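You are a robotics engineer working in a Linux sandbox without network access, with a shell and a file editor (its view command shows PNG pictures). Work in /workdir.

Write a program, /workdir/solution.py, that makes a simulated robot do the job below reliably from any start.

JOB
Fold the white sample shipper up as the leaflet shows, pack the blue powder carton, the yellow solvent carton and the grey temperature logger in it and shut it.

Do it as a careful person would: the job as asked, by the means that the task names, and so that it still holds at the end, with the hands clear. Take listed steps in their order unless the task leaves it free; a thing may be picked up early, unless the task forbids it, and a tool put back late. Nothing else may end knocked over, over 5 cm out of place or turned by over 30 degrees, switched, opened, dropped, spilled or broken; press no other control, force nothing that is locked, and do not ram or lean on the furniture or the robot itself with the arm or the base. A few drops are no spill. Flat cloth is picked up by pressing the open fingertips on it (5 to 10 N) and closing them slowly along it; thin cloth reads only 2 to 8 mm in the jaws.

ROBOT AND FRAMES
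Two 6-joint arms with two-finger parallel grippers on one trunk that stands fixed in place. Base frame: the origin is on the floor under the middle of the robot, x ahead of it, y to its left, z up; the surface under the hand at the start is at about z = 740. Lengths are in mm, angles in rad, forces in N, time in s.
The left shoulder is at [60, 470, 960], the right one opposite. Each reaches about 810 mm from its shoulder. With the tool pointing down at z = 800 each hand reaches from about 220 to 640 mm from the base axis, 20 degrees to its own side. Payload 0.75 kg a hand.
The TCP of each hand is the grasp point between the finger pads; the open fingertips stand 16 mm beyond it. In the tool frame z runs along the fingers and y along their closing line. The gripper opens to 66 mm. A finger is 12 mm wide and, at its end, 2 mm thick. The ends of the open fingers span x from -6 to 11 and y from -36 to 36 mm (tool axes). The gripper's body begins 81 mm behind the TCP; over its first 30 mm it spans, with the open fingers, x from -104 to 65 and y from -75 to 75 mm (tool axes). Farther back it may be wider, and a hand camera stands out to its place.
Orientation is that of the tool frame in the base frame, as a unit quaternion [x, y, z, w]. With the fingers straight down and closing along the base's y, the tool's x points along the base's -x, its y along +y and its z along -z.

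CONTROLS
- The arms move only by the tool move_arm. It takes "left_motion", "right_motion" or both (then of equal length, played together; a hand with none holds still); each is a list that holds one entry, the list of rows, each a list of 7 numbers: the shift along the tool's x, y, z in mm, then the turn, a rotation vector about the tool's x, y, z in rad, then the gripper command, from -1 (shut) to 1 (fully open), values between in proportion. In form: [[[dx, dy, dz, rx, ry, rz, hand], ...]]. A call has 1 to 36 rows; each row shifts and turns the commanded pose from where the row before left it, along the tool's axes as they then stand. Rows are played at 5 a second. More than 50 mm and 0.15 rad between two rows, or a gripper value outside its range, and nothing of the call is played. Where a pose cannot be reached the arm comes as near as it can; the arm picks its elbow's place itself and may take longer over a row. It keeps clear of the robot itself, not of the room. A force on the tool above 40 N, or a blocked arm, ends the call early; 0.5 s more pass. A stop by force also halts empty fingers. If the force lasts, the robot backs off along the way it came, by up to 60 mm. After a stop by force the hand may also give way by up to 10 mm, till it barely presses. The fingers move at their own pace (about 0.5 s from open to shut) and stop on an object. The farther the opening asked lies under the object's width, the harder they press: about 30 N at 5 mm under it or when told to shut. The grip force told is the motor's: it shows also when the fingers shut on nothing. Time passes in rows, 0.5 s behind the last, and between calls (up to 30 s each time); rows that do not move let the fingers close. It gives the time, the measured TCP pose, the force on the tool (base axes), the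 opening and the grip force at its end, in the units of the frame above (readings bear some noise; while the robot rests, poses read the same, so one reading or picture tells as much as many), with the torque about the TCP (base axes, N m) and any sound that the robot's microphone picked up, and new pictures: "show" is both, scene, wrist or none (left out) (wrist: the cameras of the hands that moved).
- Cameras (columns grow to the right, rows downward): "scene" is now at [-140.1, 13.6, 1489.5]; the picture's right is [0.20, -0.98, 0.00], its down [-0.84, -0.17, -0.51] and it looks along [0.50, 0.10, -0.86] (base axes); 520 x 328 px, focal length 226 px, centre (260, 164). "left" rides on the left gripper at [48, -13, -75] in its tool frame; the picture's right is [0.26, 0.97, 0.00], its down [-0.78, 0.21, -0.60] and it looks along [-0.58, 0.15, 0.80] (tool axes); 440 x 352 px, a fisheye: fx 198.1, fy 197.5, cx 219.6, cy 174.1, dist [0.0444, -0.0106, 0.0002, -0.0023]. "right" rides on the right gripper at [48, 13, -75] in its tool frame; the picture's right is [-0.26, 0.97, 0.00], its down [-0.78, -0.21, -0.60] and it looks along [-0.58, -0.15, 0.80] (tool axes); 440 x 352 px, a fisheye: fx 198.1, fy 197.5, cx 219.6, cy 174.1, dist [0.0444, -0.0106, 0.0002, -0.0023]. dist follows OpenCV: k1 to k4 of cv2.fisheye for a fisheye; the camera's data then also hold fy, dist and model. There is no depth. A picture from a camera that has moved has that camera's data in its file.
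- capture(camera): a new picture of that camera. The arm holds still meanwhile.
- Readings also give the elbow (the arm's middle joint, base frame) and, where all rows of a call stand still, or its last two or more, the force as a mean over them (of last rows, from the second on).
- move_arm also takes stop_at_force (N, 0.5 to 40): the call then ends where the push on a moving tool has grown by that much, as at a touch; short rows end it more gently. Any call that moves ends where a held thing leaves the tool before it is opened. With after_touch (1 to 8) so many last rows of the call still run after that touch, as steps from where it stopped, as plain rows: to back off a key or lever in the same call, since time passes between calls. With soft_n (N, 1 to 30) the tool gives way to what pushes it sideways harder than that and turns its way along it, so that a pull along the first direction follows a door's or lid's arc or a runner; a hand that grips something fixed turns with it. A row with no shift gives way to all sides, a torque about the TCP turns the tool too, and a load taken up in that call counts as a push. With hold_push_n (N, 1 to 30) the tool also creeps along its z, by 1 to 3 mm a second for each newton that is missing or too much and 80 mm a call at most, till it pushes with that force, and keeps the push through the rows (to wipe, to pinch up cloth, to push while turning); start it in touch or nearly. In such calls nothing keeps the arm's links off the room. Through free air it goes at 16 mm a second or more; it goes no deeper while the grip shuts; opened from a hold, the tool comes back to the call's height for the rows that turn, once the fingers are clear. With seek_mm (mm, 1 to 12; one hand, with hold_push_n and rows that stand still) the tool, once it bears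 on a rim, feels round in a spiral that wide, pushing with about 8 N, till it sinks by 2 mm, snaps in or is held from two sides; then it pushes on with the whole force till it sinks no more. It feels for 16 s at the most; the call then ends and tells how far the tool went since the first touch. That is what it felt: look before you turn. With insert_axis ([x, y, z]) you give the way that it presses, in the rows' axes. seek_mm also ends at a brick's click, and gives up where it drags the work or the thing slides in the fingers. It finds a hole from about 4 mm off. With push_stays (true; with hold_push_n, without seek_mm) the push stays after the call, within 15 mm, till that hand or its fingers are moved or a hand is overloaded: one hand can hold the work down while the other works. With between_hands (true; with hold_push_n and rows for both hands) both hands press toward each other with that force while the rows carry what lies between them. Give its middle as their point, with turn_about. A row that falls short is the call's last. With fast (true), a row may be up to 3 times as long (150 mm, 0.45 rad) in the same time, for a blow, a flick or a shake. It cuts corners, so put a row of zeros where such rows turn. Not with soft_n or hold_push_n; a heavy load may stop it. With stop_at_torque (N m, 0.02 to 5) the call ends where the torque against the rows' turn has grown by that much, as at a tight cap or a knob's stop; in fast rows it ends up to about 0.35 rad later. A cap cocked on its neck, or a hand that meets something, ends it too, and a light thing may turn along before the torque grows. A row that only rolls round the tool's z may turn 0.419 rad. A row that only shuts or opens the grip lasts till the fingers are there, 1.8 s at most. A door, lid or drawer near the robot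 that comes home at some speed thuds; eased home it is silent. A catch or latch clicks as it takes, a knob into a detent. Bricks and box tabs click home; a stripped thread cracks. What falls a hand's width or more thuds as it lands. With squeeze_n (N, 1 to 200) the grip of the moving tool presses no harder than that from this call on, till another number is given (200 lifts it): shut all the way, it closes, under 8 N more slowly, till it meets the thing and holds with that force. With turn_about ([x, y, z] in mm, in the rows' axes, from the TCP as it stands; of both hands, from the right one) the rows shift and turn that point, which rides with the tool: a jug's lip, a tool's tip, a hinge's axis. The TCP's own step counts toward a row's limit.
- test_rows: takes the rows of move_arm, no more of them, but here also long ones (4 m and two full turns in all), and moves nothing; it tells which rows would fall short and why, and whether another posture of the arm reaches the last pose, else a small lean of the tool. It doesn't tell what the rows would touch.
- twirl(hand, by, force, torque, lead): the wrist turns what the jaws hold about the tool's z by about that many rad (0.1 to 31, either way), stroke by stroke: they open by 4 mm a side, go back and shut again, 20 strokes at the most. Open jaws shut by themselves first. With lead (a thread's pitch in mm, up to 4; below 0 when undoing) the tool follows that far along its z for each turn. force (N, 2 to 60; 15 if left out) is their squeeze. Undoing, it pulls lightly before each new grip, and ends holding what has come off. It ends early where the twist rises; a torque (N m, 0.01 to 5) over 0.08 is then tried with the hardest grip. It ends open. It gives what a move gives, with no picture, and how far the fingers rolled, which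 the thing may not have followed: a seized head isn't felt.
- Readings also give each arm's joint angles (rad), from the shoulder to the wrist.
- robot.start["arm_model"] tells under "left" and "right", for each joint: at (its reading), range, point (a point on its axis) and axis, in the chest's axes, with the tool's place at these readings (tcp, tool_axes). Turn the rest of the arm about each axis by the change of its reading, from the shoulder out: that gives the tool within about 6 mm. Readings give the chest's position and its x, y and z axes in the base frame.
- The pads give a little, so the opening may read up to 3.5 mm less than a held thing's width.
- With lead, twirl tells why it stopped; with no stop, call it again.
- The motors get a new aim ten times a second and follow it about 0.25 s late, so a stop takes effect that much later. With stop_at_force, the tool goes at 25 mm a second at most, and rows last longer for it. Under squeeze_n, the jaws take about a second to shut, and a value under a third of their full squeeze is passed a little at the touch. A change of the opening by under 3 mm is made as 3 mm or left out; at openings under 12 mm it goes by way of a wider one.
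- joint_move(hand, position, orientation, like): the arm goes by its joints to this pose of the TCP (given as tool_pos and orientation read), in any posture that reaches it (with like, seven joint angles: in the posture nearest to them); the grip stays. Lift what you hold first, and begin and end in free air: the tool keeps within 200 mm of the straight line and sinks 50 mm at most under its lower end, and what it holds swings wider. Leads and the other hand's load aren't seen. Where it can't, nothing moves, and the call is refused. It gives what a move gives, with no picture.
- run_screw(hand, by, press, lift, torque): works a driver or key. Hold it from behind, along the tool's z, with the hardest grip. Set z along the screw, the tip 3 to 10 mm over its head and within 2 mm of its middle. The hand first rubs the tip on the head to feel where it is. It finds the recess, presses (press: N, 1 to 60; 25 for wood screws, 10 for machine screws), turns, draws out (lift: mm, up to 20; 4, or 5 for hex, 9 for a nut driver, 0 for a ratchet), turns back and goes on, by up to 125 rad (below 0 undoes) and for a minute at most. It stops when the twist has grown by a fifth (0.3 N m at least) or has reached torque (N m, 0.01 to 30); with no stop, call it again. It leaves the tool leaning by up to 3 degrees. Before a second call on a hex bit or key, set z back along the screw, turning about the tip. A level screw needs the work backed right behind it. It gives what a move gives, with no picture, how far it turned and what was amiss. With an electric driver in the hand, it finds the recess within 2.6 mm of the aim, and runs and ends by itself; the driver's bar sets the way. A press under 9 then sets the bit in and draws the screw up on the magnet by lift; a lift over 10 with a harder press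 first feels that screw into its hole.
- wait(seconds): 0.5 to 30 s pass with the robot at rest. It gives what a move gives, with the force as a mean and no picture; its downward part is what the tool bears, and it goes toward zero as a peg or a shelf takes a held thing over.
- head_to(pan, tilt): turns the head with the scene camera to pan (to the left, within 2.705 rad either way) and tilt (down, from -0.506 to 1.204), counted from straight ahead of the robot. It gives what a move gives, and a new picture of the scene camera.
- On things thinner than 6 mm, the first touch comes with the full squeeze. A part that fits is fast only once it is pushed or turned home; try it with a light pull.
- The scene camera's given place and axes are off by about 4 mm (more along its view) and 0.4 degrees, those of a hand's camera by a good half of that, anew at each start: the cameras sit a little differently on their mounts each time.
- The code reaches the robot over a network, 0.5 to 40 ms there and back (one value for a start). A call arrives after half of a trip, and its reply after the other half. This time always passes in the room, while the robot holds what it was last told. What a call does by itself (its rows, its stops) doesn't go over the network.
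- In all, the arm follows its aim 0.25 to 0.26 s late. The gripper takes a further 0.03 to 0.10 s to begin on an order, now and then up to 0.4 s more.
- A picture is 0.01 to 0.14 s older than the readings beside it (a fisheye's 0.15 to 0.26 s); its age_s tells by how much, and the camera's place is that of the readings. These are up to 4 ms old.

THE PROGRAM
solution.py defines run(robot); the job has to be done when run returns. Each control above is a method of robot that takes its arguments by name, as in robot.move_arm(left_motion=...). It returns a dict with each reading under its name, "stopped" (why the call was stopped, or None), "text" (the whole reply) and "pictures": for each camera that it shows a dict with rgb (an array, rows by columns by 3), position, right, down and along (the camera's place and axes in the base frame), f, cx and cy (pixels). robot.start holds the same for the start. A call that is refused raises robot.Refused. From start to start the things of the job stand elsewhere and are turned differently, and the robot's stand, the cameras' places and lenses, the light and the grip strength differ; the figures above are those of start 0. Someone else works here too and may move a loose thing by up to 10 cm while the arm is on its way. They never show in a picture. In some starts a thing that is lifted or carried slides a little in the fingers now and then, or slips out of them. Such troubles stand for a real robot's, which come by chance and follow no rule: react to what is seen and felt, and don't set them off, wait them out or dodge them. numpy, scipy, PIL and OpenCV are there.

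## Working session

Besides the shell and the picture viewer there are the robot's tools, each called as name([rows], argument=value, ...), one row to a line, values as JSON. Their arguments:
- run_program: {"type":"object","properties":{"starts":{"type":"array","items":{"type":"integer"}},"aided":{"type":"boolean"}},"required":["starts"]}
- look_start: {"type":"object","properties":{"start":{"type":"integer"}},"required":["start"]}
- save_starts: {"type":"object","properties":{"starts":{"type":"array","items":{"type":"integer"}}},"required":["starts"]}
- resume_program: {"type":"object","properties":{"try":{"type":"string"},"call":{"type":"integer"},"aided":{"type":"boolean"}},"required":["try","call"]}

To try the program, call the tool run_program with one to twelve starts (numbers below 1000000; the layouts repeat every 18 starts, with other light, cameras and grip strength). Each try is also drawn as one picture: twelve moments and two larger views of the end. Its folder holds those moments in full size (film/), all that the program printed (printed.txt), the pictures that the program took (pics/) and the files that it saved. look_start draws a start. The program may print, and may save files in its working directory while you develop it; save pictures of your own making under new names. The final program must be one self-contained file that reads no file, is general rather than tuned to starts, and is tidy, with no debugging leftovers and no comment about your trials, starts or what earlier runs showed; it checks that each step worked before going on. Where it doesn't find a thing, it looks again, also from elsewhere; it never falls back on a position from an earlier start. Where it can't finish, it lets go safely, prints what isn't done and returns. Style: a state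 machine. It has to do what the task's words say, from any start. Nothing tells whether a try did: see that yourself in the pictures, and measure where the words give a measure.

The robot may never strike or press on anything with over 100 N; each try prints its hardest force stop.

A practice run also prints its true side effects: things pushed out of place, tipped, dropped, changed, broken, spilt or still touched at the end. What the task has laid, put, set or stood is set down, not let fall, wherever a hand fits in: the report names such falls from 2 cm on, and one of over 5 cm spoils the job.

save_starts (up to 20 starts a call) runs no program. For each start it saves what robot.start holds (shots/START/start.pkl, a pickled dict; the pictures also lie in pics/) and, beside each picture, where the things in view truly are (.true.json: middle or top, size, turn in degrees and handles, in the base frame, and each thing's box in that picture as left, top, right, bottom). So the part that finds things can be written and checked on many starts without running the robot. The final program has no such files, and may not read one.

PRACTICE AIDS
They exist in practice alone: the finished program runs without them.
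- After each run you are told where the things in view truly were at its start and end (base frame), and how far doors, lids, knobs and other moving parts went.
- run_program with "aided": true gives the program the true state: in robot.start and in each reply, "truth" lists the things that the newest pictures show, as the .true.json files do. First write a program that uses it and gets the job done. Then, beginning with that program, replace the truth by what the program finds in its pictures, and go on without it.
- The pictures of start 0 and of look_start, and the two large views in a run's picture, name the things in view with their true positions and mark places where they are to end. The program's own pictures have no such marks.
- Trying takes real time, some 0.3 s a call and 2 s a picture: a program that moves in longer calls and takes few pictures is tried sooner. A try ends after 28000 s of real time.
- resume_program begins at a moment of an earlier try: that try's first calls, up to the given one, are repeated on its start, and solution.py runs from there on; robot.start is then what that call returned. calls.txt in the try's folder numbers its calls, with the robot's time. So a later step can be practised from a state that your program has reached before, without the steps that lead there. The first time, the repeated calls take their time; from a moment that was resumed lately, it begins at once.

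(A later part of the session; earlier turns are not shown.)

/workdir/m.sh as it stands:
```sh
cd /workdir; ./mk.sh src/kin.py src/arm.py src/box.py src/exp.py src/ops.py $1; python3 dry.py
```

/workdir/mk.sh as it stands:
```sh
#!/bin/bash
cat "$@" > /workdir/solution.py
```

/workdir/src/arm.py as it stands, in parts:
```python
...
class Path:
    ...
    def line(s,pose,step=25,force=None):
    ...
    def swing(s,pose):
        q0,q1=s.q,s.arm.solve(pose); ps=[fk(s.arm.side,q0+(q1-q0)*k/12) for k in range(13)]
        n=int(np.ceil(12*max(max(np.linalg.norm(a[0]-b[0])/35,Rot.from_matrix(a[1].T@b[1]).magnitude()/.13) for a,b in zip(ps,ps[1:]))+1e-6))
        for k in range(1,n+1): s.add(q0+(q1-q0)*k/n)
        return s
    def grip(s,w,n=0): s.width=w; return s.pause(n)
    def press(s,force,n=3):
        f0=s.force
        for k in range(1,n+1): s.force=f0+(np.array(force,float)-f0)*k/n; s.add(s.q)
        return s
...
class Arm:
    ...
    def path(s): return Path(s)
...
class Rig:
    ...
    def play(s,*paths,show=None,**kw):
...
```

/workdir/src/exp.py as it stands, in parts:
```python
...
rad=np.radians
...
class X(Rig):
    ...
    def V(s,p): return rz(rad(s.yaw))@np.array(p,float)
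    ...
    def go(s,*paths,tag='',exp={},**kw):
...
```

```bash
cd /workdir && cat > e8.py <<'EOF'
def run(robot):
    x=X(robot,'020_start2/s11.pkl');L,R=x.L,x.R
    A=L;o=np.array([-86.5,25,0]);d=np.array([-1.,0,0]);up=np.array([0,0,1.]);t=np.cross(up,d);Ln=43.5;w=46
    for lean,side,push,T in ((10,-5,5,2.3),(10,0,8,0)):
        F=lambda a,r,z=0:x.P(o+d*r*np.cos(rad(a))+up*(z+r*np.sin(rad(a))),270,(d*lean+t*side)[:2],y=w/2)
        f=lambda a,n,m:x.V(-n*(d*np.cos(rad(a))+up*np.sin(rad(a)))+m*(-d*np.sin(rad(a))+up*np.cos(rad(a))))
        x.go(A.path().grip(w).swing(F(0,Ln+8,70)).line(F(0,Ln+8,12)).line(F(0,Ln+8),5).press([0,0,-2],2).line(F(0,Ln),3).press(f(0,push,-1)),tag=(lean,side,push,T),show='both')
        x.go(A.path().press(f(0,push,0),3),show='both')
        for a in (1,2,3,4,6,8,11,14,18,22):
            x.go(A.path().line(F(a,Ln),force=f(a,push,T*min(1,a/8))),show='both',tag=(a,A.slip[:3].round(1)))
        x.play(A.path().press([0,0,0],1).line(F(22,Ln+10),5))
EOF
./m.sh e8.py >/dev/null 2>&1
```

```text
(no output)
```

resume_program(try="020_start2", call=11, aided=true)

```text
start 2: the program ran to its end; ended at 64 s after 26 calls; force stops 0; side effects: shipper is still touched; picture: runs/023_start2/film.png
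truly, at the start (base frame, mm): white sample shipper middle [431.0, 125.0, 741.0], turned -23.0 degrees; blue powder carton middle [351.0, -355.0, 755.0], turned -36.0 degrees; white sample shipper inside top [432.0, 127.0, 743.0], turned -23.0 degrees; yellow solvent carton middle [403.0, -133.0, 755.0], turned 165.0 degrees; grey temperature logger middle [309.0, -78.0, 749.0], turned -129.0 degrees; white sample shipper left front ear middle [300.0, 91.0, 741.0], turned to -0.0 degrees (shut 90.0, open 0.0); white sample shipper left side middle [332.0, 167.0, 741.0], turned to 0.0 degrees (shut 90.0, open 0.0); white sample shipper front wall middle [400.0, 51.0, 741.0], turned to -0.0 degrees (shut 90.0, open 0.0); white sample shipper wall top middle [390.0, 28.0, 741.0], turned to -0.0 degrees (shut 90.0, open 0.0); white sample shipper inner wall middle [381.0, 5.0, 741.0], turned to 0.0 degrees (shut 90.0, open 0.0); white sample shipper left back ear middle [363.0, 241.0, 741.0], turned to 0.0 degrees (shut 90.0, open 0.0); white sample shipper back wall middle [463.0, 200.0, 741.0], turned to -0.0 degrees (shut 90.0, open 0.0); white sample shipper right front ear middle [499.0, 7.0, 741.0], turned to -0.0 degrees (shut 90.0, open 0.0); white sample shipper right side middle [531.0, 83.0, 741.0], turned to 0.0 degrees (shut 90.0, open 0.0); white sample shipper left lid wing middle [403.0, 310.0, 741.0], turned to 0.0 degrees (shut 90.0, open 0.0); white sample shipper lid middle [492.0, 269.0, 741.0], turned to -0.0 degrees (shut 90.0, open 0.0)
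truly, at the end (base frame, mm): white sample shipper middle [413.0, -15.0, 741.0], turned -22.0 degrees; blue powder carton middle [351.0, -355.0, 755.0], turned -36.0 degrees; white sample shipper inside top [414.0, -13.0, 743.0], turned -22.0 degrees; yellow solvent carton middle [453.0, -346.0, 755.0], turned -180.0 degrees; grey temperature logger middle [450.0, -278.0, 749.0], turned -180.0 degrees; white sample shipper left side middle [313.0, 26.0, 741.0], turned to 0.0 degrees (shut 90.0, open 0.0); white sample shipper front wall middle [382.0, -90.0, 741.0], turned to 0.0 degrees (shut 90.0, open 0.0); white sample shipper left back ear middle [344.0, 100.0, 742.0], turned to 0.1 degrees (shut 90.0, open 0.0); white sample shipper wall top middle [373.0, -113.0, 742.0], turned to 0.0 degrees (shut 90.0, open 0.0); white sample shipper right side middle [513.0, -56.0, 741.0], turned to 0.0 degrees (shut 90.0, open 0.0); white sample shipper right front ear middle [481.0, -132.0, 742.0], turned to 0.0 degrees (shut 90.0, open 0.0); white sample shipper inner wall middle [364.0, -135.0, 742.0], turned to 0.0 degrees (shut 90.0, open 0.0); white sample shipper back wall middle [444.0, 60.0, 741.0], turned to 0.0 degrees (shut 90.0, open 0.0); white sample shipper left front ear middle [282.0, -50.0, 742.0], turned to 0.0 degrees (shut 90.0, open 0.0); white sample shipper left lid wing middle [383.0, 169.0, 742.0], turned to 0.0 degrees (shut 90.0, open 0.0); white sample shipper right back ear middle [543.0, 18.0, 742.0], turned to 0.1 degrees (shut 90.0, open 0.0)
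truly, parts that move: white sample shipper left front ear turns from 90 (shut) to 0 (open) degrees: -0 at the start, -0 to -0 on the way, 0 at the end; white sample shipper left side turns from 90 (shut) to 0 (open) degrees: 0 at the start, 0 to 13.5 on the way, 0 at the end; white sample shipper front wall turns from 90 (shut) to 0 (open) degrees: -0 at the start, -0 to -0 on the way, 0 at the end; white sample shipper wall top turns from 90 (shut) to 0 (open) degrees: -0 at the start, -0 to -0 on the way, 0 at the end; white sample shipper inner wall turns from 90 (shut) to 0 (open) degrees: 0 at the start, 0 to 0 on the way, 0 at the end; white sample shipper left back ear turns from 90 (shut) to 0 (open) degrees: 0 at the start, 0 to 0.1 on the way, 0.1 at the end; white sample shipper back wall turns from 90 (shut) to 0 (open) degrees: -0 at the start, -0 to -0 on the way, 0 at the end; white sample shipper right front ear turns from 90 (shut) to 0 (open) degrees: -0 at the start, -0 to -0 on the way, 0 at the end
12 (10, -5, 5, 2.3)  l err[ 0.9  1.1 -0.6] F[-12.   5.   6.] w46.6 | [410. -14.] -21.0  
13   l err[ 1.2  1.  -0.5] F[-16.   9.   6.] w47.0 | [410. -14.] -21.0  
14 (1, array([-1.,  1., -1.]))  l err[ 1.1  1.1 -1.1] F[-15.   6.  -2.] w47.0 | [410. -14.] -21.0  
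15 (2, array([-1.,  0., -1.]))  l err[ 1.4  1.3 -1.7] F[-9.  5. -6.] w47.0 | [410. -14.] -21.0  
16 (3, array([-1. , -0.9, -1. ]))  l err[ 1.3  0.8 -1.9] F[-8.  4. -6.] w47.4 | [410. -14.] -21.0  LS=1
17 (4, array([-1., -1., -1.]))  l err[ 1.5  0.7 -2.4] F[-6.  0. -7.] w47.4 | [410. -14.] -21.0  LS=1
18 (6, array([-1., -1., -1.]))  l err[ 1.2  0.7 -2.3] F[-7.  1. -9.] w47.0 | [410. -14.] -21.0  LS=3
19 (8, array([-1., -1., -1.]))  l err[ 1.4  1.  -1.2] F[-7.  0. -9.] w47.0 | [410. -14.] -21.0  LS=6
20 (11, array([-1., -1., -1.]))  l err[ 1.3  0.9 -2.6] F[-8.  1. -9.] w47.0 | [410. -14.] -21.0  LS=8
21 (14, array([-1., -1., -1.]))  l err[ 0.9  1.1 -2.3] F[-9.  1. -8.] w47.0 | [410. -14.] -21.0  LS=11
22 (18, array([-1., -1., -1.]))  l err[ 0.6  0.8 -3.7] F[-7. -0. -9.] w47.0 | [410. -14.] -21.0  LS=14
23 (22, array([-1., -1., -1.]))  l err[5.5 1.7 2. ] F[-1.  0. -6.] w45.9 | [410. -14.] -21.0  
25 (10, 0, 8, 0)  l err[ 2.2  1.3 -0.5] F[-19.  11.   6.] w47.4 | [410. -14.] -21.0  
26   l err[ 2.5  1.4 -0.5] F[-13.   5.   7.] w47.4 | [411. -15.] -21.0  
27 (1, array([-1.,  1., -1.]))  l err[ 1.3  1.9 -1.3] F[-20.   9.   5.] w47.4 | [411. -15.] -21.0  
28 (2, array([-1.,  1., -1.]))  l err[ 1.   2.  -1.8] F[-13.   5.  -1.] w47.4 | [411. -15.] -21.0  
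29 (3, array([-1. ,  0.1, -1. ]))  l err[ 1.8  1.9 -1.8] F[-9.  1. -6.] w47.4 | [411. -15.] -21.0  LS=1
30 (4, array([-1. , -0.8, -1. ]))  l err[ 1.7  2.3 -1.8] F[-11.   4.  -7.] w47.4 | [411. -15.] -21.0  LS=2
31 (6, array([-1., -1., -1.]))  l err[ 1.7  2.3 -2.9] F[-8.  1. -8.] w47.4 | [411. -15.] -21.0  LS=2
32 (8, array([-1., -1., -1.]))  l err[ 1.7  2.3 -4.2] F[-6. -1. -8.] w47.4 | [411. -15.] -21.0  LS=3
33 (11, array([-1., -1., -1.]))  l err[ 1.7  2.5 -5. ] F[-5. -2. -8.] w47.4 | [412. -15.] -21.0  LS=5
34 (14, array([-1., -1., -1.]))  l err[ 0.3  2.2 -5.8] F[-9.  1. -9.] w47.4 | [412. -15.] -22.0  LS=7
35 (18, array([-1., -1., -1.]))  l err[-0.1  0.9 -5.5] F[ 4. -9. -8.] w47.4 | [412. -15.] -22.0  LS=11
36 (22, array([-1. , -1. ,  0.3]))  l err[-0.   2.1 -6.6] F[-9.  1. -9.] w47.0 | [413. -15.] -22.0  LS=14
```

```bash
cd /workdir && ls -la . src runs && cat m.sh && cat src/kin.py
```

```text
.:
total 144
drwxr-xr-x  8 agent agent  4096 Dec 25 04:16 .
drwxr-xr-x 22 root  root   4096 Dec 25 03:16 ..
-rw-r--r--  1 agent agent  1581 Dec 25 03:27 calfit.py
-rw-r--r--  1 agent agent  1283 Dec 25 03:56 clear.py
-rw-r--r--  1 agent agent  1886 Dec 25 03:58 dry.py
-rw-r--r--  1 agent agent  1204 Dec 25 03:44 e1.py
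-rw-r--r--  1 agent agent   167 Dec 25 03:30 e1b.py
-rw-r--r--  1 agent agent   684 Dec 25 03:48 e2.py
-rw-r--r--  1 agent agent   387 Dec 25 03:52 e3.py
-rw-r--r--  1 agent agent  1842 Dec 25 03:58 e4.py
-rw-r--r--  1 agent agent   638 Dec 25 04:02 e5.py
-rw-r--r--  1 agent agent  1042 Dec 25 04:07 e6.py
-rw-r--r--  1 agent agent   287 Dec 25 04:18 e7.py
-rw-r--r--  1 agent agent   889 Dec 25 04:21 e8.py
-rw-r--r--  1 agent agent  4271 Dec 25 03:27 flatfit.py
-rw-r--r--  1 agent agent  1579 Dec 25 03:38 fric.py
-rw-r--r--  1 agent agent  1196 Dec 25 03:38 fric2.py
-rw-r--r--  1 agent agent  1069 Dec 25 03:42 fric3.py
-rwxr-xr-x  1 agent agent    95 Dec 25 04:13 m.sh
-rwxr-xr-x  1 agent agent    44 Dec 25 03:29 mk.sh
-rw-r--r--  1 agent agent   565 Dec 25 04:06 mont.py
drwxr-xr-x  2 agent agent  4096 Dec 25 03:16 pics
-rw-r--r--  1 agent agent  2672 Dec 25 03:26 refine.py
drwxr-xr-x 25 agent agent  4096 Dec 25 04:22 runs
drwxr-xr-x 20 agent agent  4096 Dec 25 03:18 shots
-rw-r--r--  1 agent agent 14609 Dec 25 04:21 solution.py
drwxr-xr-x  2 agent agent  4096 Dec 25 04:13 src
drwxr-xr-x  3 agent agent  4096 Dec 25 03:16 start0
drwxr-xr-x  2 agent agent  4096 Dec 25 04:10 tmp
-rw-r--r--  1 agent agent  1411 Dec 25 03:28 vis.py

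runs:
total 100
drwxr-xr-x 25 agent agent 4096 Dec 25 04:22 .
drwxr-xr-x  8 agent agent 4096 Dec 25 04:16 ..
drwxr-xr-x  4 agent agent 4096 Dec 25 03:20 002_start0
drwxr-xr-x  4 agent agent 4096 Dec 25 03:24 003_start2
drwxr-xr-x  4 agent agent 4096 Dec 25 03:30 004_start2
drwxr-xr-x  4 agent agent 4096 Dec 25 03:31 005_start2
drwxr-xr-x  4 agent agent 4096 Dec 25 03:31 006_start2
drwxr-xr-x  4 agent agent 4096 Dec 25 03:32 007_start2
drwxr-xr-x  4 agent agent 4096 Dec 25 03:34 008_start2
drwxr-xr-x  4 agent agent 4096 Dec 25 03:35 009_start2
drwxr-xr-x  4 agent agent 4096 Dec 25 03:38 010_start13
drwxr-xr-x  4 agent agent 4096 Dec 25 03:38 010_start2
drwxr-xr-x  4 agent agent 4096 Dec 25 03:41 011_start13
drwxr-xr-x  4 agent agent 4096 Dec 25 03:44 012_start2
drwxr-xr-x  4 agent agent 4096 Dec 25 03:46 013_start2
drwxr-xr-x  4 agent agent 4096 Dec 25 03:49 014_start2
drwxr-xr-x  4 agent agent 4096 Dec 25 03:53 015_start2
drwxr-xr-x  4 agent agent 4096 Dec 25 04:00 016_start2
drwxr-xr-x  4 agent agent 4096 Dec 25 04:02 017_start2
drwxr-xr-x  4 agent agent 4096 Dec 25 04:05 018_start2
drwxr-xr-x  4 agent agent 4096 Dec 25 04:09 019_start2
drwxr-xr-x  4 agent agent 4096 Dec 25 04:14 020_start2
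drwxr-xr-x  4 agent agent 4096 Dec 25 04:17 021_start2
drwxr-xr-x  4 agent agent 4096 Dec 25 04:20 022_start2
drwxr-xr-x  4 agent agent 4096 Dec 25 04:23 023_start2

src:
total 32
drwxr-xr-x 2 agent agent 4096 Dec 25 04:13 .
drwxr-xr-x 8 agent agent 4096 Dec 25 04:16 ..
-rw-r--r-- 1 agent agent 4635 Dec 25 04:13 arm.py
-rw-r--r-- 1 agent agent 1618 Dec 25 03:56 box.py
-rw-r--r-- 1 agent agent 3423 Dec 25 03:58 exp.py
-rw-r--r-- 1 agent agent 1477 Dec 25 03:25 kin.py
-rw-r--r-- 1 agent agent 2567 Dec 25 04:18 ops.py
cd /workdir; ./mk.sh src/kin.py src/arm.py src/box.py src/exp.py src/ops.py $1; python3 dry.py
import numpy as np
from scipy.spatial.transform import Rotation as Rot
SIGN={'left':-1.0,'right':1.0}
LO=np.array([-3.054,-1.815,0.035,-3.054,-1.832,-3.054]); HI=np.array([3.054,1.221,3.106,3.054,2.199,3.054])
def rx(a):
    c,s=np.cos(a),np.sin(a); return np.array([[1,0,0],[0,c,-s],[0,s,c]])
def ry(a):
    c,s=np.cos(a),np.sin(a); return np.array([[c,0,s],[0,1,0],[-s,0,c]])
def rz(a):
    c,s=np.cos(a),np.sin(a); return np.array([[c,-s,0],[s,c,0],[0,0,1]])
def chain(h,q):
    s=SIGN[h]; o=np.array([60,-470*s,960.])
    R1=rz(s*q[0]); R2=R1@ry(q[1]); e=o+R2@[60,0,300]
    R3=R2@ry(q[2]); w=e+R3[:,2]*300
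    R4=R3@rz(s*q[3]); R5=R4@ry(q[4]); R6=R5@rz(s*q[5])
    p=w+R6[:,2]*199.7
    axes=np.array([[0,0,s],R1[:,1],R1[:,1],s*R3[:,2],R4[:,1],s*R5[:,2]])
    return p,R6,axes,np.array([o,o,e,w,w,w])
def fk(h,q): return chain(h,q)[:2]
def jac(h,q):
    p,R,a,o=chain(h,q); return np.vstack([np.cross(a,p-o).T,a.T])
def ik(h,p,R):
    s=SIGN[h]; w=p-R[:,2]*199.7-[60,-470*s,960.]
    a1=np.arctan2(w[1],w[0]); r=np.hypot(w[0],w[1]); d=np.hypot(r,w[2]); L=np.hypot(60,300); off=np.arctan2(60,300)
    c=(d*d-L*L-9e4)/(600*L)
    if abs(c)>1: return None
    b=np.arccos(c)
    q2=np.arctan2(r,w[2])-np.arctan2(300*np.sin(b),L+300*c)-off; q3=b+off
    M=(rz(a1)@ry(q2+q3)).T@R
    return np.array([s*a1,q2,q3,s*np.arctan2(M[1,2],M[0,2]),np.arccos(np.clip(M[2,2],-1,1)),s*np.arctan2(M[2,1],-M[2,0])])
def joints(r,h): return np.delete(np.array(r[h+'_joint angles'],float),2)
```

```bash
cd /workdir && cat src/arm.py && cat src/box.py
```

```text
STIFF=np.array([146,250,230,60,100,10.4])
SAG=np.radians([0,.19,.12,1.0,.4,0]); DRY=np.radians([.13,.38,.36,.1,.2,.1]); GEAR=np.radians([0,.105,0,0,0,0])
TIP=np.array([5,0,16.])
def weight(h,q):
    p,R,a,o=chain(h,q); pts=[(1,(o[1]+o[2])/2,.8),(2,(o[2]+o[3])/2,.7),(5,o[3]+R[:,2]*70,.9)]
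    return np.array([sum(m*np.cross(c-o[j],[0,0,-9.81])@a[j] for k,c,m in pts if k>=j) for j in range(6)])/1000
class Unreachable(Exception): pass
class Path:
    def __init__(s,arm):
        s.arm=arm; s.q=arm.q; s.width=arm.width; s.force=arm.force; s.steps=[]
    @property
    def pose(s): return fk(s.arm.side,s.q)
    def add(s,q): s.q=q; s.steps.append((q,s.width,s.force)); return s
    def line(s,pose,step=25,force=None):
        p0,R0=s.pose; p,R=pose; rv=Rot.from_matrix(R0.T@R).as_rotvec(); f0=s.force
        f1=f0 if force is None else np.array(force,float)
        n=int(max(1,np.ceil(np.linalg.norm(p-p0)/step),np.ceil(np.linalg.norm(rv)/min(.11,step/100))))
        for k in np.arange(1,n+1)/n:
            s.force=f0+(f1-f0)*k
            q=s.arm.solve((p0+(p-p0)*k,R0@Rot.from_rotvec(rv*k).as_matrix()))
            if abs(q-s.q).max()>1: raise Unreachable('wrist flip')
            s.add(q)
        return s
    def by(s,d,step=25,force=None):
        p,R=s.pose; return s.line((p+d,R),step,force)
    def swing(s,pose):
        q0,q1=s.q,s.arm.solve(pose); ps=[fk(s.arm.side,q0+(q1-q0)*k/12) for k in range(13)]
        n=int(np.ceil(12*max(max(np.linalg.norm(a[0]-b[0])/35,Rot.from_matrix(a[1].T@b[1]).magnitude()/.13) for a,b in zip(ps,ps[1:]))+1e-6))
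        for k in range(1,n+1): s.add(q0+(q1-q0)*k/n)
        return s
    def grip(s,w,n=0): s.width=w; return s.pause(n)
    def press(s,force,n=3):
        f0=s.force
        for k in range(1,n+1): s.force=f0+(np.array(force,float)-f0)*k/n; s.add(s.q)
        return s
    def pause(s,n):
        for _ in range(n): s.add(s.q)
        return s
class Arm:
    def __init__(s,side):
        s.side=side; s.offset=np.zeros(6); s.width=66.; s.force=np.zeros(3); s.slip=np.zeros(6); s.trim=np.zeros(6); s.q=None; s.cmd=None
    def solve(s,pose):
        q=ik(s.side,*pose)
        if q is None or (q-s.offset<LO+.03).any() or (q-s.offset>HI-.03).any(): raise Unreachable(f'{s.side} {pose[0]} {q}')
        return q
    def path(s): return Path(s)
    def read(s,reply): return np.array(reply[s.side+'_tool_pos'],float),Rot.from_quat(reply[s.side+'_orientation']).as_matrix()
    def joints(s,reply): return ik(s.side,*s.read(reply))+s.offset
    def aim(s,q,force):
        s.slip=np.clip(s.slip+(q-s.q)/np.radians(.1),-1,1); s.q=q; s.force=force
        p,R,a,o=chain(s.side,q); push=np.cross(a,p+R@TIP-o)@force/1000; g=weight(s.side,q)
        return fk(s.side,q-s.offset+s.trim-SAG*g+push/STIFF+s.slip*(DRY+GEAR*abs(g-push)))
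    def row(s,target,width):
        (p0,R0),(p,R)=s.cmd,target; s.cmd=target; s.width=width
        return [float(v) for v in (*(R0.T@(p-p0)),*Rot.from_matrix(R0.T@R).as_rotvec(),width/33-1)]
class Stopped(Exception): pass
class Rig:
    def __init__(s,robot):
        s.robot=robot; s.last=robot.start; s.arms={h:Arm(h) for h in SIGN}; s.calls=0
    def call(s,name,**kw):
        s.calls+=1; r=getattr(s.robot,name)(**kw); s.last={**s.last,**r}; return r
    def sync(s,h,pose):
        a=s.arms[h]; s.call('joint_move',hand=h,position=[float(v) for v in pose[0]],orientation=[float(v) for v in Rot.from_matrix(pose[1]).as_quat()])
        a.cmd=pose; a.q=a.joints(s.last); a.force=np.zeros(3); a.slip=np.zeros(6)
    def pose(s,h): return fk(h,s.arms[h].joints(s.last))
    def play(s,*paths,show=None,**kw):
        n=max(len(p.steps) for p in paths); aims=[]
        for p in paths:
            p.pause(n-len(p.steps)); aims.append([(p.arm.aim(q,f),w) for q,w,f in p.steps])
        rows=[[] for _ in paths]
        for k in range(n):
            starts=[p.arm.cmd for p in paths]
            moves=[(a[k][0][0]-c[0],Rot.from_matrix(c[1].T@a[k][0][1]).as_rotvec()) for a,c in zip(aims,starts)]
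            m=int(max(max(np.linalg.norm(d)/49,np.linalg.norm(r)/.148) for d,r in moves))+1
            for i in range(1,m+1):
                for p,a,c,(d,r),out in zip(paths,aims,starts,moves,rows):
                    out.append(p.arm.row((c[0]+d*i/m,c[1]@Rot.from_rotvec(r*i/m).as_matrix()),a[k][1]))
        n=len(rows[0])
        for i in range(0,n,36):
            args=dict(kw,**{p.arm.side+'_motion':[r[i:i+36]] for p,r in zip(paths,rows)})
            if show and i+36>=n: args['show']=show
            r=s.call('move_arm',**args)
            if r['stopped'] or 'out of reach' in r['text']: raise Stopped(r['text'])
        return r
CARD=2.9
def mirrored(half): return half+[(-x,y) for x,y in half[::-1]]
def flipped(poly): return [(-x,y) for x,y in poly[::-1]]
SIDE=[(86.5,-55.7),(130,-55.7),(130,55.7),(86.5,55.7)]
FRONT_EAR=[(90,-111),(118.5,-111),(128.1,-91.7),(128.1,-55.6),(90,-55.6)]
BACK_EAR=[(90,55.8),(128.1,55.8),(128.1,85.4),(118.2,105.6),(90,105.6)]
WING=[(81.9,108.2),(91.4,110.7),(98.1,116.1),(106.6,126.7),(117.5,146.5),(117.5,189.7),(81.9,203.2)]
# name: parent, a point of the crease, the way the panel points when flat, outline
PANELS={'base':(None,(0,0),(0,0),mirrored([(86.5,-59),(86.5,59)])),
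'LS':('base',(-86.5,0),(-1,0),flipped(SIDE)),'RS':('base',(86.5,0),(1,0),SIDE),
'LFE':('LS',(0,-55.6),(0,-1),flipped(FRONT_EAR)),'RFE':('RS',(0,-55.6),(0,-1),FRONT_EAR),
'LBE':('LS',(0,55.8),(0,1),flipped(BACK_EAR)),'RBE':('RS',(0,55.8),(0,1),BACK_EAR),
'FW':('base',(0,-59),(0,-1),mirrored([(88.3,-102),(88.3,-59)])),
'WT':('FW',(0,-102),(0,-1),mirrored([(84.5,-108.8),(84.5,-102)])),
'IW':('WT',(0,-108.8),(0,-1),mirrored([(81.4,-149.9),(84.2,-108.8)])),
'BW':('base',(0,59),(0,1),mirrored([(87,59),(87,102.2)])),
'LID':('BW',(0,102.2),(0,1),mirrored([(83,102.2),(83,210.2)])),
'LW':('LID',(-81.9,0),(-1,0),flipped(WING)),'RW':('LID',(81.9,0),(1,0),WING),
'FL':('LID',(0,210.2),(0,1),mirrored([(77.7,210.2),(65.9,244.9)]))}
def frames(ang):
    out={}
    for n,(par,o,d,_) in PANELS.items():
        if par is None: out[n]=(np.zeros(3),np.eye(3)); continue
        p,R=out[par]; o=np.array([*o,CARD/2]); Q=Rot.from_rotvec(np.radians(ang.get(n,0))*np.array([d[1],-d[0],0])).as_matrix()
        out[n]=(p+R@(o-Q@o),R@Q)
    return out
```

```bash
cd /workdir && cat src/exp.py src/ops.py e7.py e8.py dry.py clear.py
```

```text
import pickle,sys,time
np.set_printoptions(precision=1, suppress=True, linewidth=200)
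rad=np.radians
CAL={'left':rad([-0.76,0.25,-0.29,1.33,1.15,1.29]),'right':rad([-0.48,0.01,-0.54,-0.03,2.16,0.66])}
def tool(az,tilt,roll): return rz(rad(az))@ry(np.pi-rad(tilt))@rz(rad(roll))
SHORT={'left side':'LS','right side':'RS','left front ear':'LFE','right front ear':'RFE','left back ear':'LBE','right back ear':'RBE','front wall':'FW','wall top':'WT','inner wall':'IW','back wall':'BW','lid':'LID','lid flap':'FL','left lid wing':'LW','right lid wing':'RW'}
class X(Rig):
    def __init__(s,robot,state=None):
        Rig.__init__(s,robot); s.ang={}; s.log=[]; s.t0=time.time()
        if state:
            st=pickle.load(open('/workdir/runs/'+state,'rb')); s.calls=st['calls']; s.ang=st['ang']; s.o=st['o']; s.yaw=st['yaw']; s.z=st['z']
            for h in SIGN: s.arms[h].__dict__.update(st['arms'][h])
        s.truth(); s.L,s.R=s.arms['left'],s.arms['right']
        if not state:
            for h in SIGN:
                s.arms[h].offset=CAL[h]; s.sync(h,(np.array([350,-250*SIGN[h],950.]),ry(np.pi)))
    def save(s): pickle.dump(dict(calls=s.calls,ang=s.ang,o=s.o,yaw=s.yaw,z=s.z,arms={h:a.__dict__ for h,a in s.arms.items()},last={k:v for k,v in s.last.items() if k!='pictures'}),open(f's{s.calls}.pkl','wb'))
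    def truth(s):
        for t in s.last.get('truth',[]):
            n=t['name'][21:]
            if t['name']=='white sample shipper': s.o=np.array([*t['centre'][:2],740.]);s.yaw=t['yaw'];s.z=(t['centre'][2],t['tilt'])
            elif n in SHORT: s.ang[SHORT[n]]=round(t['now'])
    def W(s,p): return s.o+rz(rad(s.yaw))@np.array(p,float)
    def V(s,p): return rz(rad(s.yaw))@np.array(p,float)
    def at(s,p,az,tilt,roll,tip=TIP):
        R=tool(az+s.yaw,tilt,roll); return s.W(p)-R@np.array(tip,float),R
    def go(s,*paths,tag='',exp={},**kw):
        r=s.play(*paths,**kw)
        if kw.get('show'): s.truth()
        msg=''
        for p in paths:
            h=p.arm.side;B=rz(rad(s.yaw)).T; a,b=s.pose(h),p.pose
            msg+=f" {h[0]} err{B@(a[0]+a[1]@TIP-b[0]-b[1]@TIP)} F{(B@s.last[h+'_contact_force']).round()} w{s.last[h+'_width']}"
        snd=[l[:200] for l in r['text'].split('\n') if not l.startswith(('time_s','left_','right_','chest','head pan','truth')) and 'joints allow' not in l]
        print(s.calls,tag,msg,*snd,s.state() if kw.get('show') else ''); s.save()
    def state(s): return f"| {s.o[:2]} {s.yaw} {'' if s.z[0]<743 and not s.z[1] else s.z} "+' '.join(f'{k}={v}' for k,v in s.ang.items() if v)
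    def look(s,tag='',cam='scene'):
        s.call('capture',camera=cam);s.truth();print(s.calls,tag,s.state()); s.save()
    def wait(s,t): s.call('wait',seconds=t)
def grasp(head,lean=(0,0)): return Rot.from_rotvec(rad([-lean[1],lean[0],0])).as_matrix()@rz(rad(head))@np.diag([1.,-1,-1])
def _P(s,p,head,lean=(0,0),y=0,x=5):
    R=rz(rad(s.yaw))@grasp(head,lean); return s.W(p)-R@np.array([x,y,16.]),R
X.P=_P
def _item(s,name):
    return [t for t in s.last['truth'] if t['name'].startswith(name)][0]
X.item=_item
def carry(x,arm,t,to,head):
    c=np.array(t['centre']);h0=t['yaw']+180*round((head-t['yaw'])/180)
    def G(p,z,h): R=grasp(h); return np.array([*p[:2],740+z])-R@TIP,R
    x.go(arm.path().grip(66).swing(G(c,80,h0)).line(G(c,5,h0),15).pause(1).grip(0,4).line(G(c,70,h0)).swing(G(to,70,head)).line(G(to,5,head),15).pause(1).grip(66,3).line(G(to,80,head)))
def hold(x,A,p,head,lean,n=20):
    H=lambda z:x.P([*p,z],head,lean)
    x.go(A.path().grip(0).swing(H(75)).line(H(15)).line(H(3),6).press([0,0,-n]),show='scene',tag='hold')
def leave(x,A,p,head,lean=(0,0),up=60):
    x.go(A.path().press([0,0,0],2).by([0,0,up]).swing(x.P(p,head,lean)),tag='leave')
def crease(x,A,name,o,d,L,k,turn,side,top,w=46,lean=10,push=5):
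    o=np.array([*o,0.]);d=np.array([*d,0.]);up=np.array([0,0,1.]);t=np.cross(up,d)
    head=np.degrees(np.arctan2(d[1],d[0]))+90*turn
    F=lambda a,r,z=0:x.P(o+d*r*np.cos(rad(a))+up*(z+r*np.sin(rad(a))),head,(d*lean+t*side)[:2],y=w/2*turn)
    f=lambda a,n,m:x.V(-n*(d*np.cos(rad(a))+up*np.sin(rad(a)))+m*(-d*np.sin(rad(a))+up*np.cos(rad(a))))
    T=lambda a,r:k*min(1,a/8)/r*1000
    x.go(A.path().grip(w).swing(F(0,L+8,70)).line(F(0,L+8,12)).line(F(0,L+8),5).press([0,0,-2],2).line(F(0,L),3).press(f(0,push,-1)),show='both',tag=name)
    p=A.path().press(f(0,push,0),3)
    for a in (1,2,3,4,6,8,11,14,18,22,26,30,35,40): p.line(F(a,L),force=f(a,push,T(a,L)))
    x.go(p.pause(10),show='both')
    x.go(A.path().press([0,0,0],1).line(F(40,L+10),5).line(F(20,L+12),10),show='both')
    p=A.path().line(F(0,L+4,6),8).line(F(22,L,-10),4)
    for a in range(28,77,6): p.line(F(a,L,-10),force=f(a,max(0,2-a/30),T(a,L)))
    for a in np.linspace(84,top,int((top-84)/6)): p.line(F(a,L-10,3*np.clip((a-90)/60,0,1)),force=f(a,0,T(a,L-10)))
    x.go(p,show='both',exp={name:top})
    x.wait(8);x.look()
    p=A.path()
    for a in np.linspace(top,.6*top-25,6): p.line(F(a,L-8),force=f(a,0,T(a,L-10)*max(0,a-.6*top)/(.4*top)))
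    x.go(p.line(F(.6*top-25,L-8,45)),show='both',exp={name:.6*top})
def ear(x,A,name,s,e,head,lean,gap=16):
    # s: side (x sign), e: end (y sign)
    def G(a,z=22,r=27):
        xi=86.5+7*np.cos(rad(min(a,90)))-(r+3*np.sin(rad(a)))*np.sin(rad(a));y=55.7+(r+8*np.sin(rad(a))**2)*np.cos(rad(a))+9*np.sin(rad(a))
        return xi,y
    pts=[(99,83),(86,83),(75,82),(65,77),(58,69),(54,59),(54,48),(58,40),(65,36)]
    def pose(xi,y,z=22,xo=92):
        w=max(0,xo-xi);w=0 if w<6 else max(w,13)
        return x.P([s*(xi+w/2),e*y,z],head,lean),w
    p=A.path().grip(0).swing(pose(104,83,70)[0]).line(pose(104,83)[0],12)
    for q in pts:
        P,w=pose(*q);p.grip(w).line(P,7)
    x.go(p,show='both',tag=name,exp={name:130})
    P,w=pose(88-gap,36,22,88)
    x.go(A.path().grip(w).line(P,4).pause(2),show='both',exp={name:150})
    x.wait(8);x.look()
    p=A.path()
    for q in pts[:3:-1]:
        P,w=pose(*q);p.grip(w).line(P,10)
    x.go(p.by([0,0,45]),show='both',exp={name:90})
def run(robot):
    x=X(robot,'020_start2/s11.pkl');L,R=x.L,x.R
    crease(x,L,'LS',(-86.5,25),(-1,0),43.5,.1,1,-5,136)
    leave(x,R,(130,-60,80),-90,(0,-15))
    hold(x,L,(-25,35),180,(-8,25))
    crease(x,R,'RS',(86.5,-35),(1,0),43.5,.1,-1,-14,136)
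    ear(x,R,'RFE',1,-1,-90,(0,-8))
def run(robot):
    x=X(robot,'020_start2/s11.pkl');L,R=x.L,x.R
    A=L;o=np.array([-86.5,25,0]);d=np.array([-1.,0,0]);up=np.array([0,0,1.]);t=np.cross(up,d);Ln=43.5;w=46
    for lean,side,push,T in ((10,-5,5,2.3),(10,0,8,0)):
        F=lambda a,r,z=0:x.P(o+d*r*np.cos(rad(a))+up*(z+r*np.sin(rad(a))),270,(d*lean+t*side)[:2],y=w/2)
        f=lambda a,n,m:x.V(-n*(d*np.cos(rad(a))+up*np.sin(rad(a)))+m*(-d*np.sin(rad(a))+up*np.cos(rad(a))))
        x.go(A.path().grip(w).swing(F(0,Ln+8,70)).line(F(0,Ln+8,12)).line(F(0,Ln+8),5).press([0,0,-2],2).line(F(0,Ln),3).press(f(0,push,-1)),tag=(lean,side,push,T),show='both')
        x.go(A.path().press(f(0,push,0),3),show='both')
        for a in (1,2,3,4,6,8,11,14,18,22):
            x.go(A.path().line(F(a,Ln),force=f(a,push,T*min(1,a/8))),show='both',tag=(a,A.slip[:3].round(1)))
        x.play(A.path().press([0,0,0],1).line(F(22,Ln+10),5))
"""dry run of solution.py against a fake robot: prints reach errors and hand-hand clearances"""
import sys,numpy as np,pickle,json,os
from clear import *
src=open('/workdir/solution.py').read();G={};exec(src,G);Rot=G['Rot'];os.chdir('/workdir/tmp')
class Fake:
    def __init__(s,state):
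        s.start=pickle.load(open('/workdir/shots/2/start.pkl','rb'));s.start['truth']=json.load(open('/workdir/shots/2/pics/000_scene.true.json'))['things']
        s.pose={}
        if state: s.start['truth']=[]
    def __getattr__(s,n): return lambda **k:dict(stopped=None,text='',truth=s.start['truth'] if n=='head_to' else [])
X=G['X']
def go(s,*paths,tag='',exp={},**kw):
    s.ang.update(exp);S=solids(G['PANELS'],G['frames'],s.ang,s.o,G['rz'](np.radians(s.yaw)));S={k:v for k,v in S.items() if v[:,2].max()>746}
    n=max(len(p.steps) for p in paths);best=(999,);low=999;q5=9;q3=9;back=999;dq=0
    for p in paths:p.pause(n-len(p.steps))
    for k in range(n):
        for p in paths:
            q,w,f=p.steps[k];dq=max(dq,abs(q-p.arm.q).max());p.arm.q,p.arm.width,p.arm.force=q,w,f
        H={h:hand(G['fk'](h,a.q),a.width) for h,a in s.arms.items()}
        best=min(best,gap(H['left'],H['right']))
        for p in paths:
            h=H[p.arm.side];low=min(low,min(v[:,2].min()-740 for kk,v in h.items() if kk[0]!='f'));q5=min(q5,p.arm.q[4]);q3=min(q3,p.arm.q[2]);back=min(back,min(v[:,0].min() for v in h.values()))
    s.calls+=1;print(s.calls,tag,[p.arm.side[0] for p in paths],n,'hands',best,'low %.0f xmin %.0f q3 %.2f q5 %.2f dq %.2f'%(low,back,q3,q5,dq),'q6',[round(p.arm.q[5],1) for p in paths],[(h[0],*gap(H[h],S)) for h in H if gap(H[h],S)[0]<15])
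def sync(s,h,pose):
    a=s.arms[h];a.cmd=pose;a.q=a.solve(pose);s.calls+=1
X.go=go;X.sync=sync;X.save=lambda s:None;X.look=lambda s,*a,**k:s.call('capture')
np.set_printoptions(legacy='1.25')
G['run'](Fake("X(robot,'" in src))
import numpy as np,itertools
from scipy.spatial import ConvexHull
def cub(x,y,z): return np.array(list(itertools.product(x,y,z)),float)
def parts(w):
    P={}
    for s in (1,-1):
        a=w/2; P['f%+d'%s]=np.vstack([cub((0,10),(s*a,s*(a+2)),(16,)),cub((-26,28),(s*a,s*(a+28)),(-55,)),cub((-22,20),(s*(a+4),s*(a+26)),(-80,))])
    P['rail']=cub((-18,15),(-75,75),(-103,-80));P['motor']=cub((-35,22),(-28,28),(-215,-95));P['d405']=cub((-104,-35),(-22,22),(-142,-97));P['eye']=cub((15,64),(-24,24),(-96,-70))
    return P
def dist(A,B):
    # signed distance of convex sets (lower bound from face normals of the Minkowski difference)
    D=(A[:,None]-B[None]).reshape(-1,3); return ConvexHull(D,qhull_options='QJ').equations[:,3].max()
def hand(pose,w): return {k:v@pose[1].T+pose[0] for k,v in parts(w).items()}
def gap(H1,H2):
    best=(999,'','')
    for k,a in H1.items():
        for l,b in H2.items():
            if max((a.min(0)-b.max(0)).max(),(b.min(0)-a.max(0)).max())>min(best[0],60): continue
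            best=min(best,(round(dist(a,b),1),k,l))
    return best
def solids(PANELS,frames,ang,o,Rb):
    F=frames(ang);S={}
    for n,(_,_,_,poly) in PANELS.items():
        p,R=F[n]; v=np.array([(x,y,z) for x,y in poly for z in (0,2.9)]); S[n]=(v@R.T+p)@Rb.T+o
    return S
```

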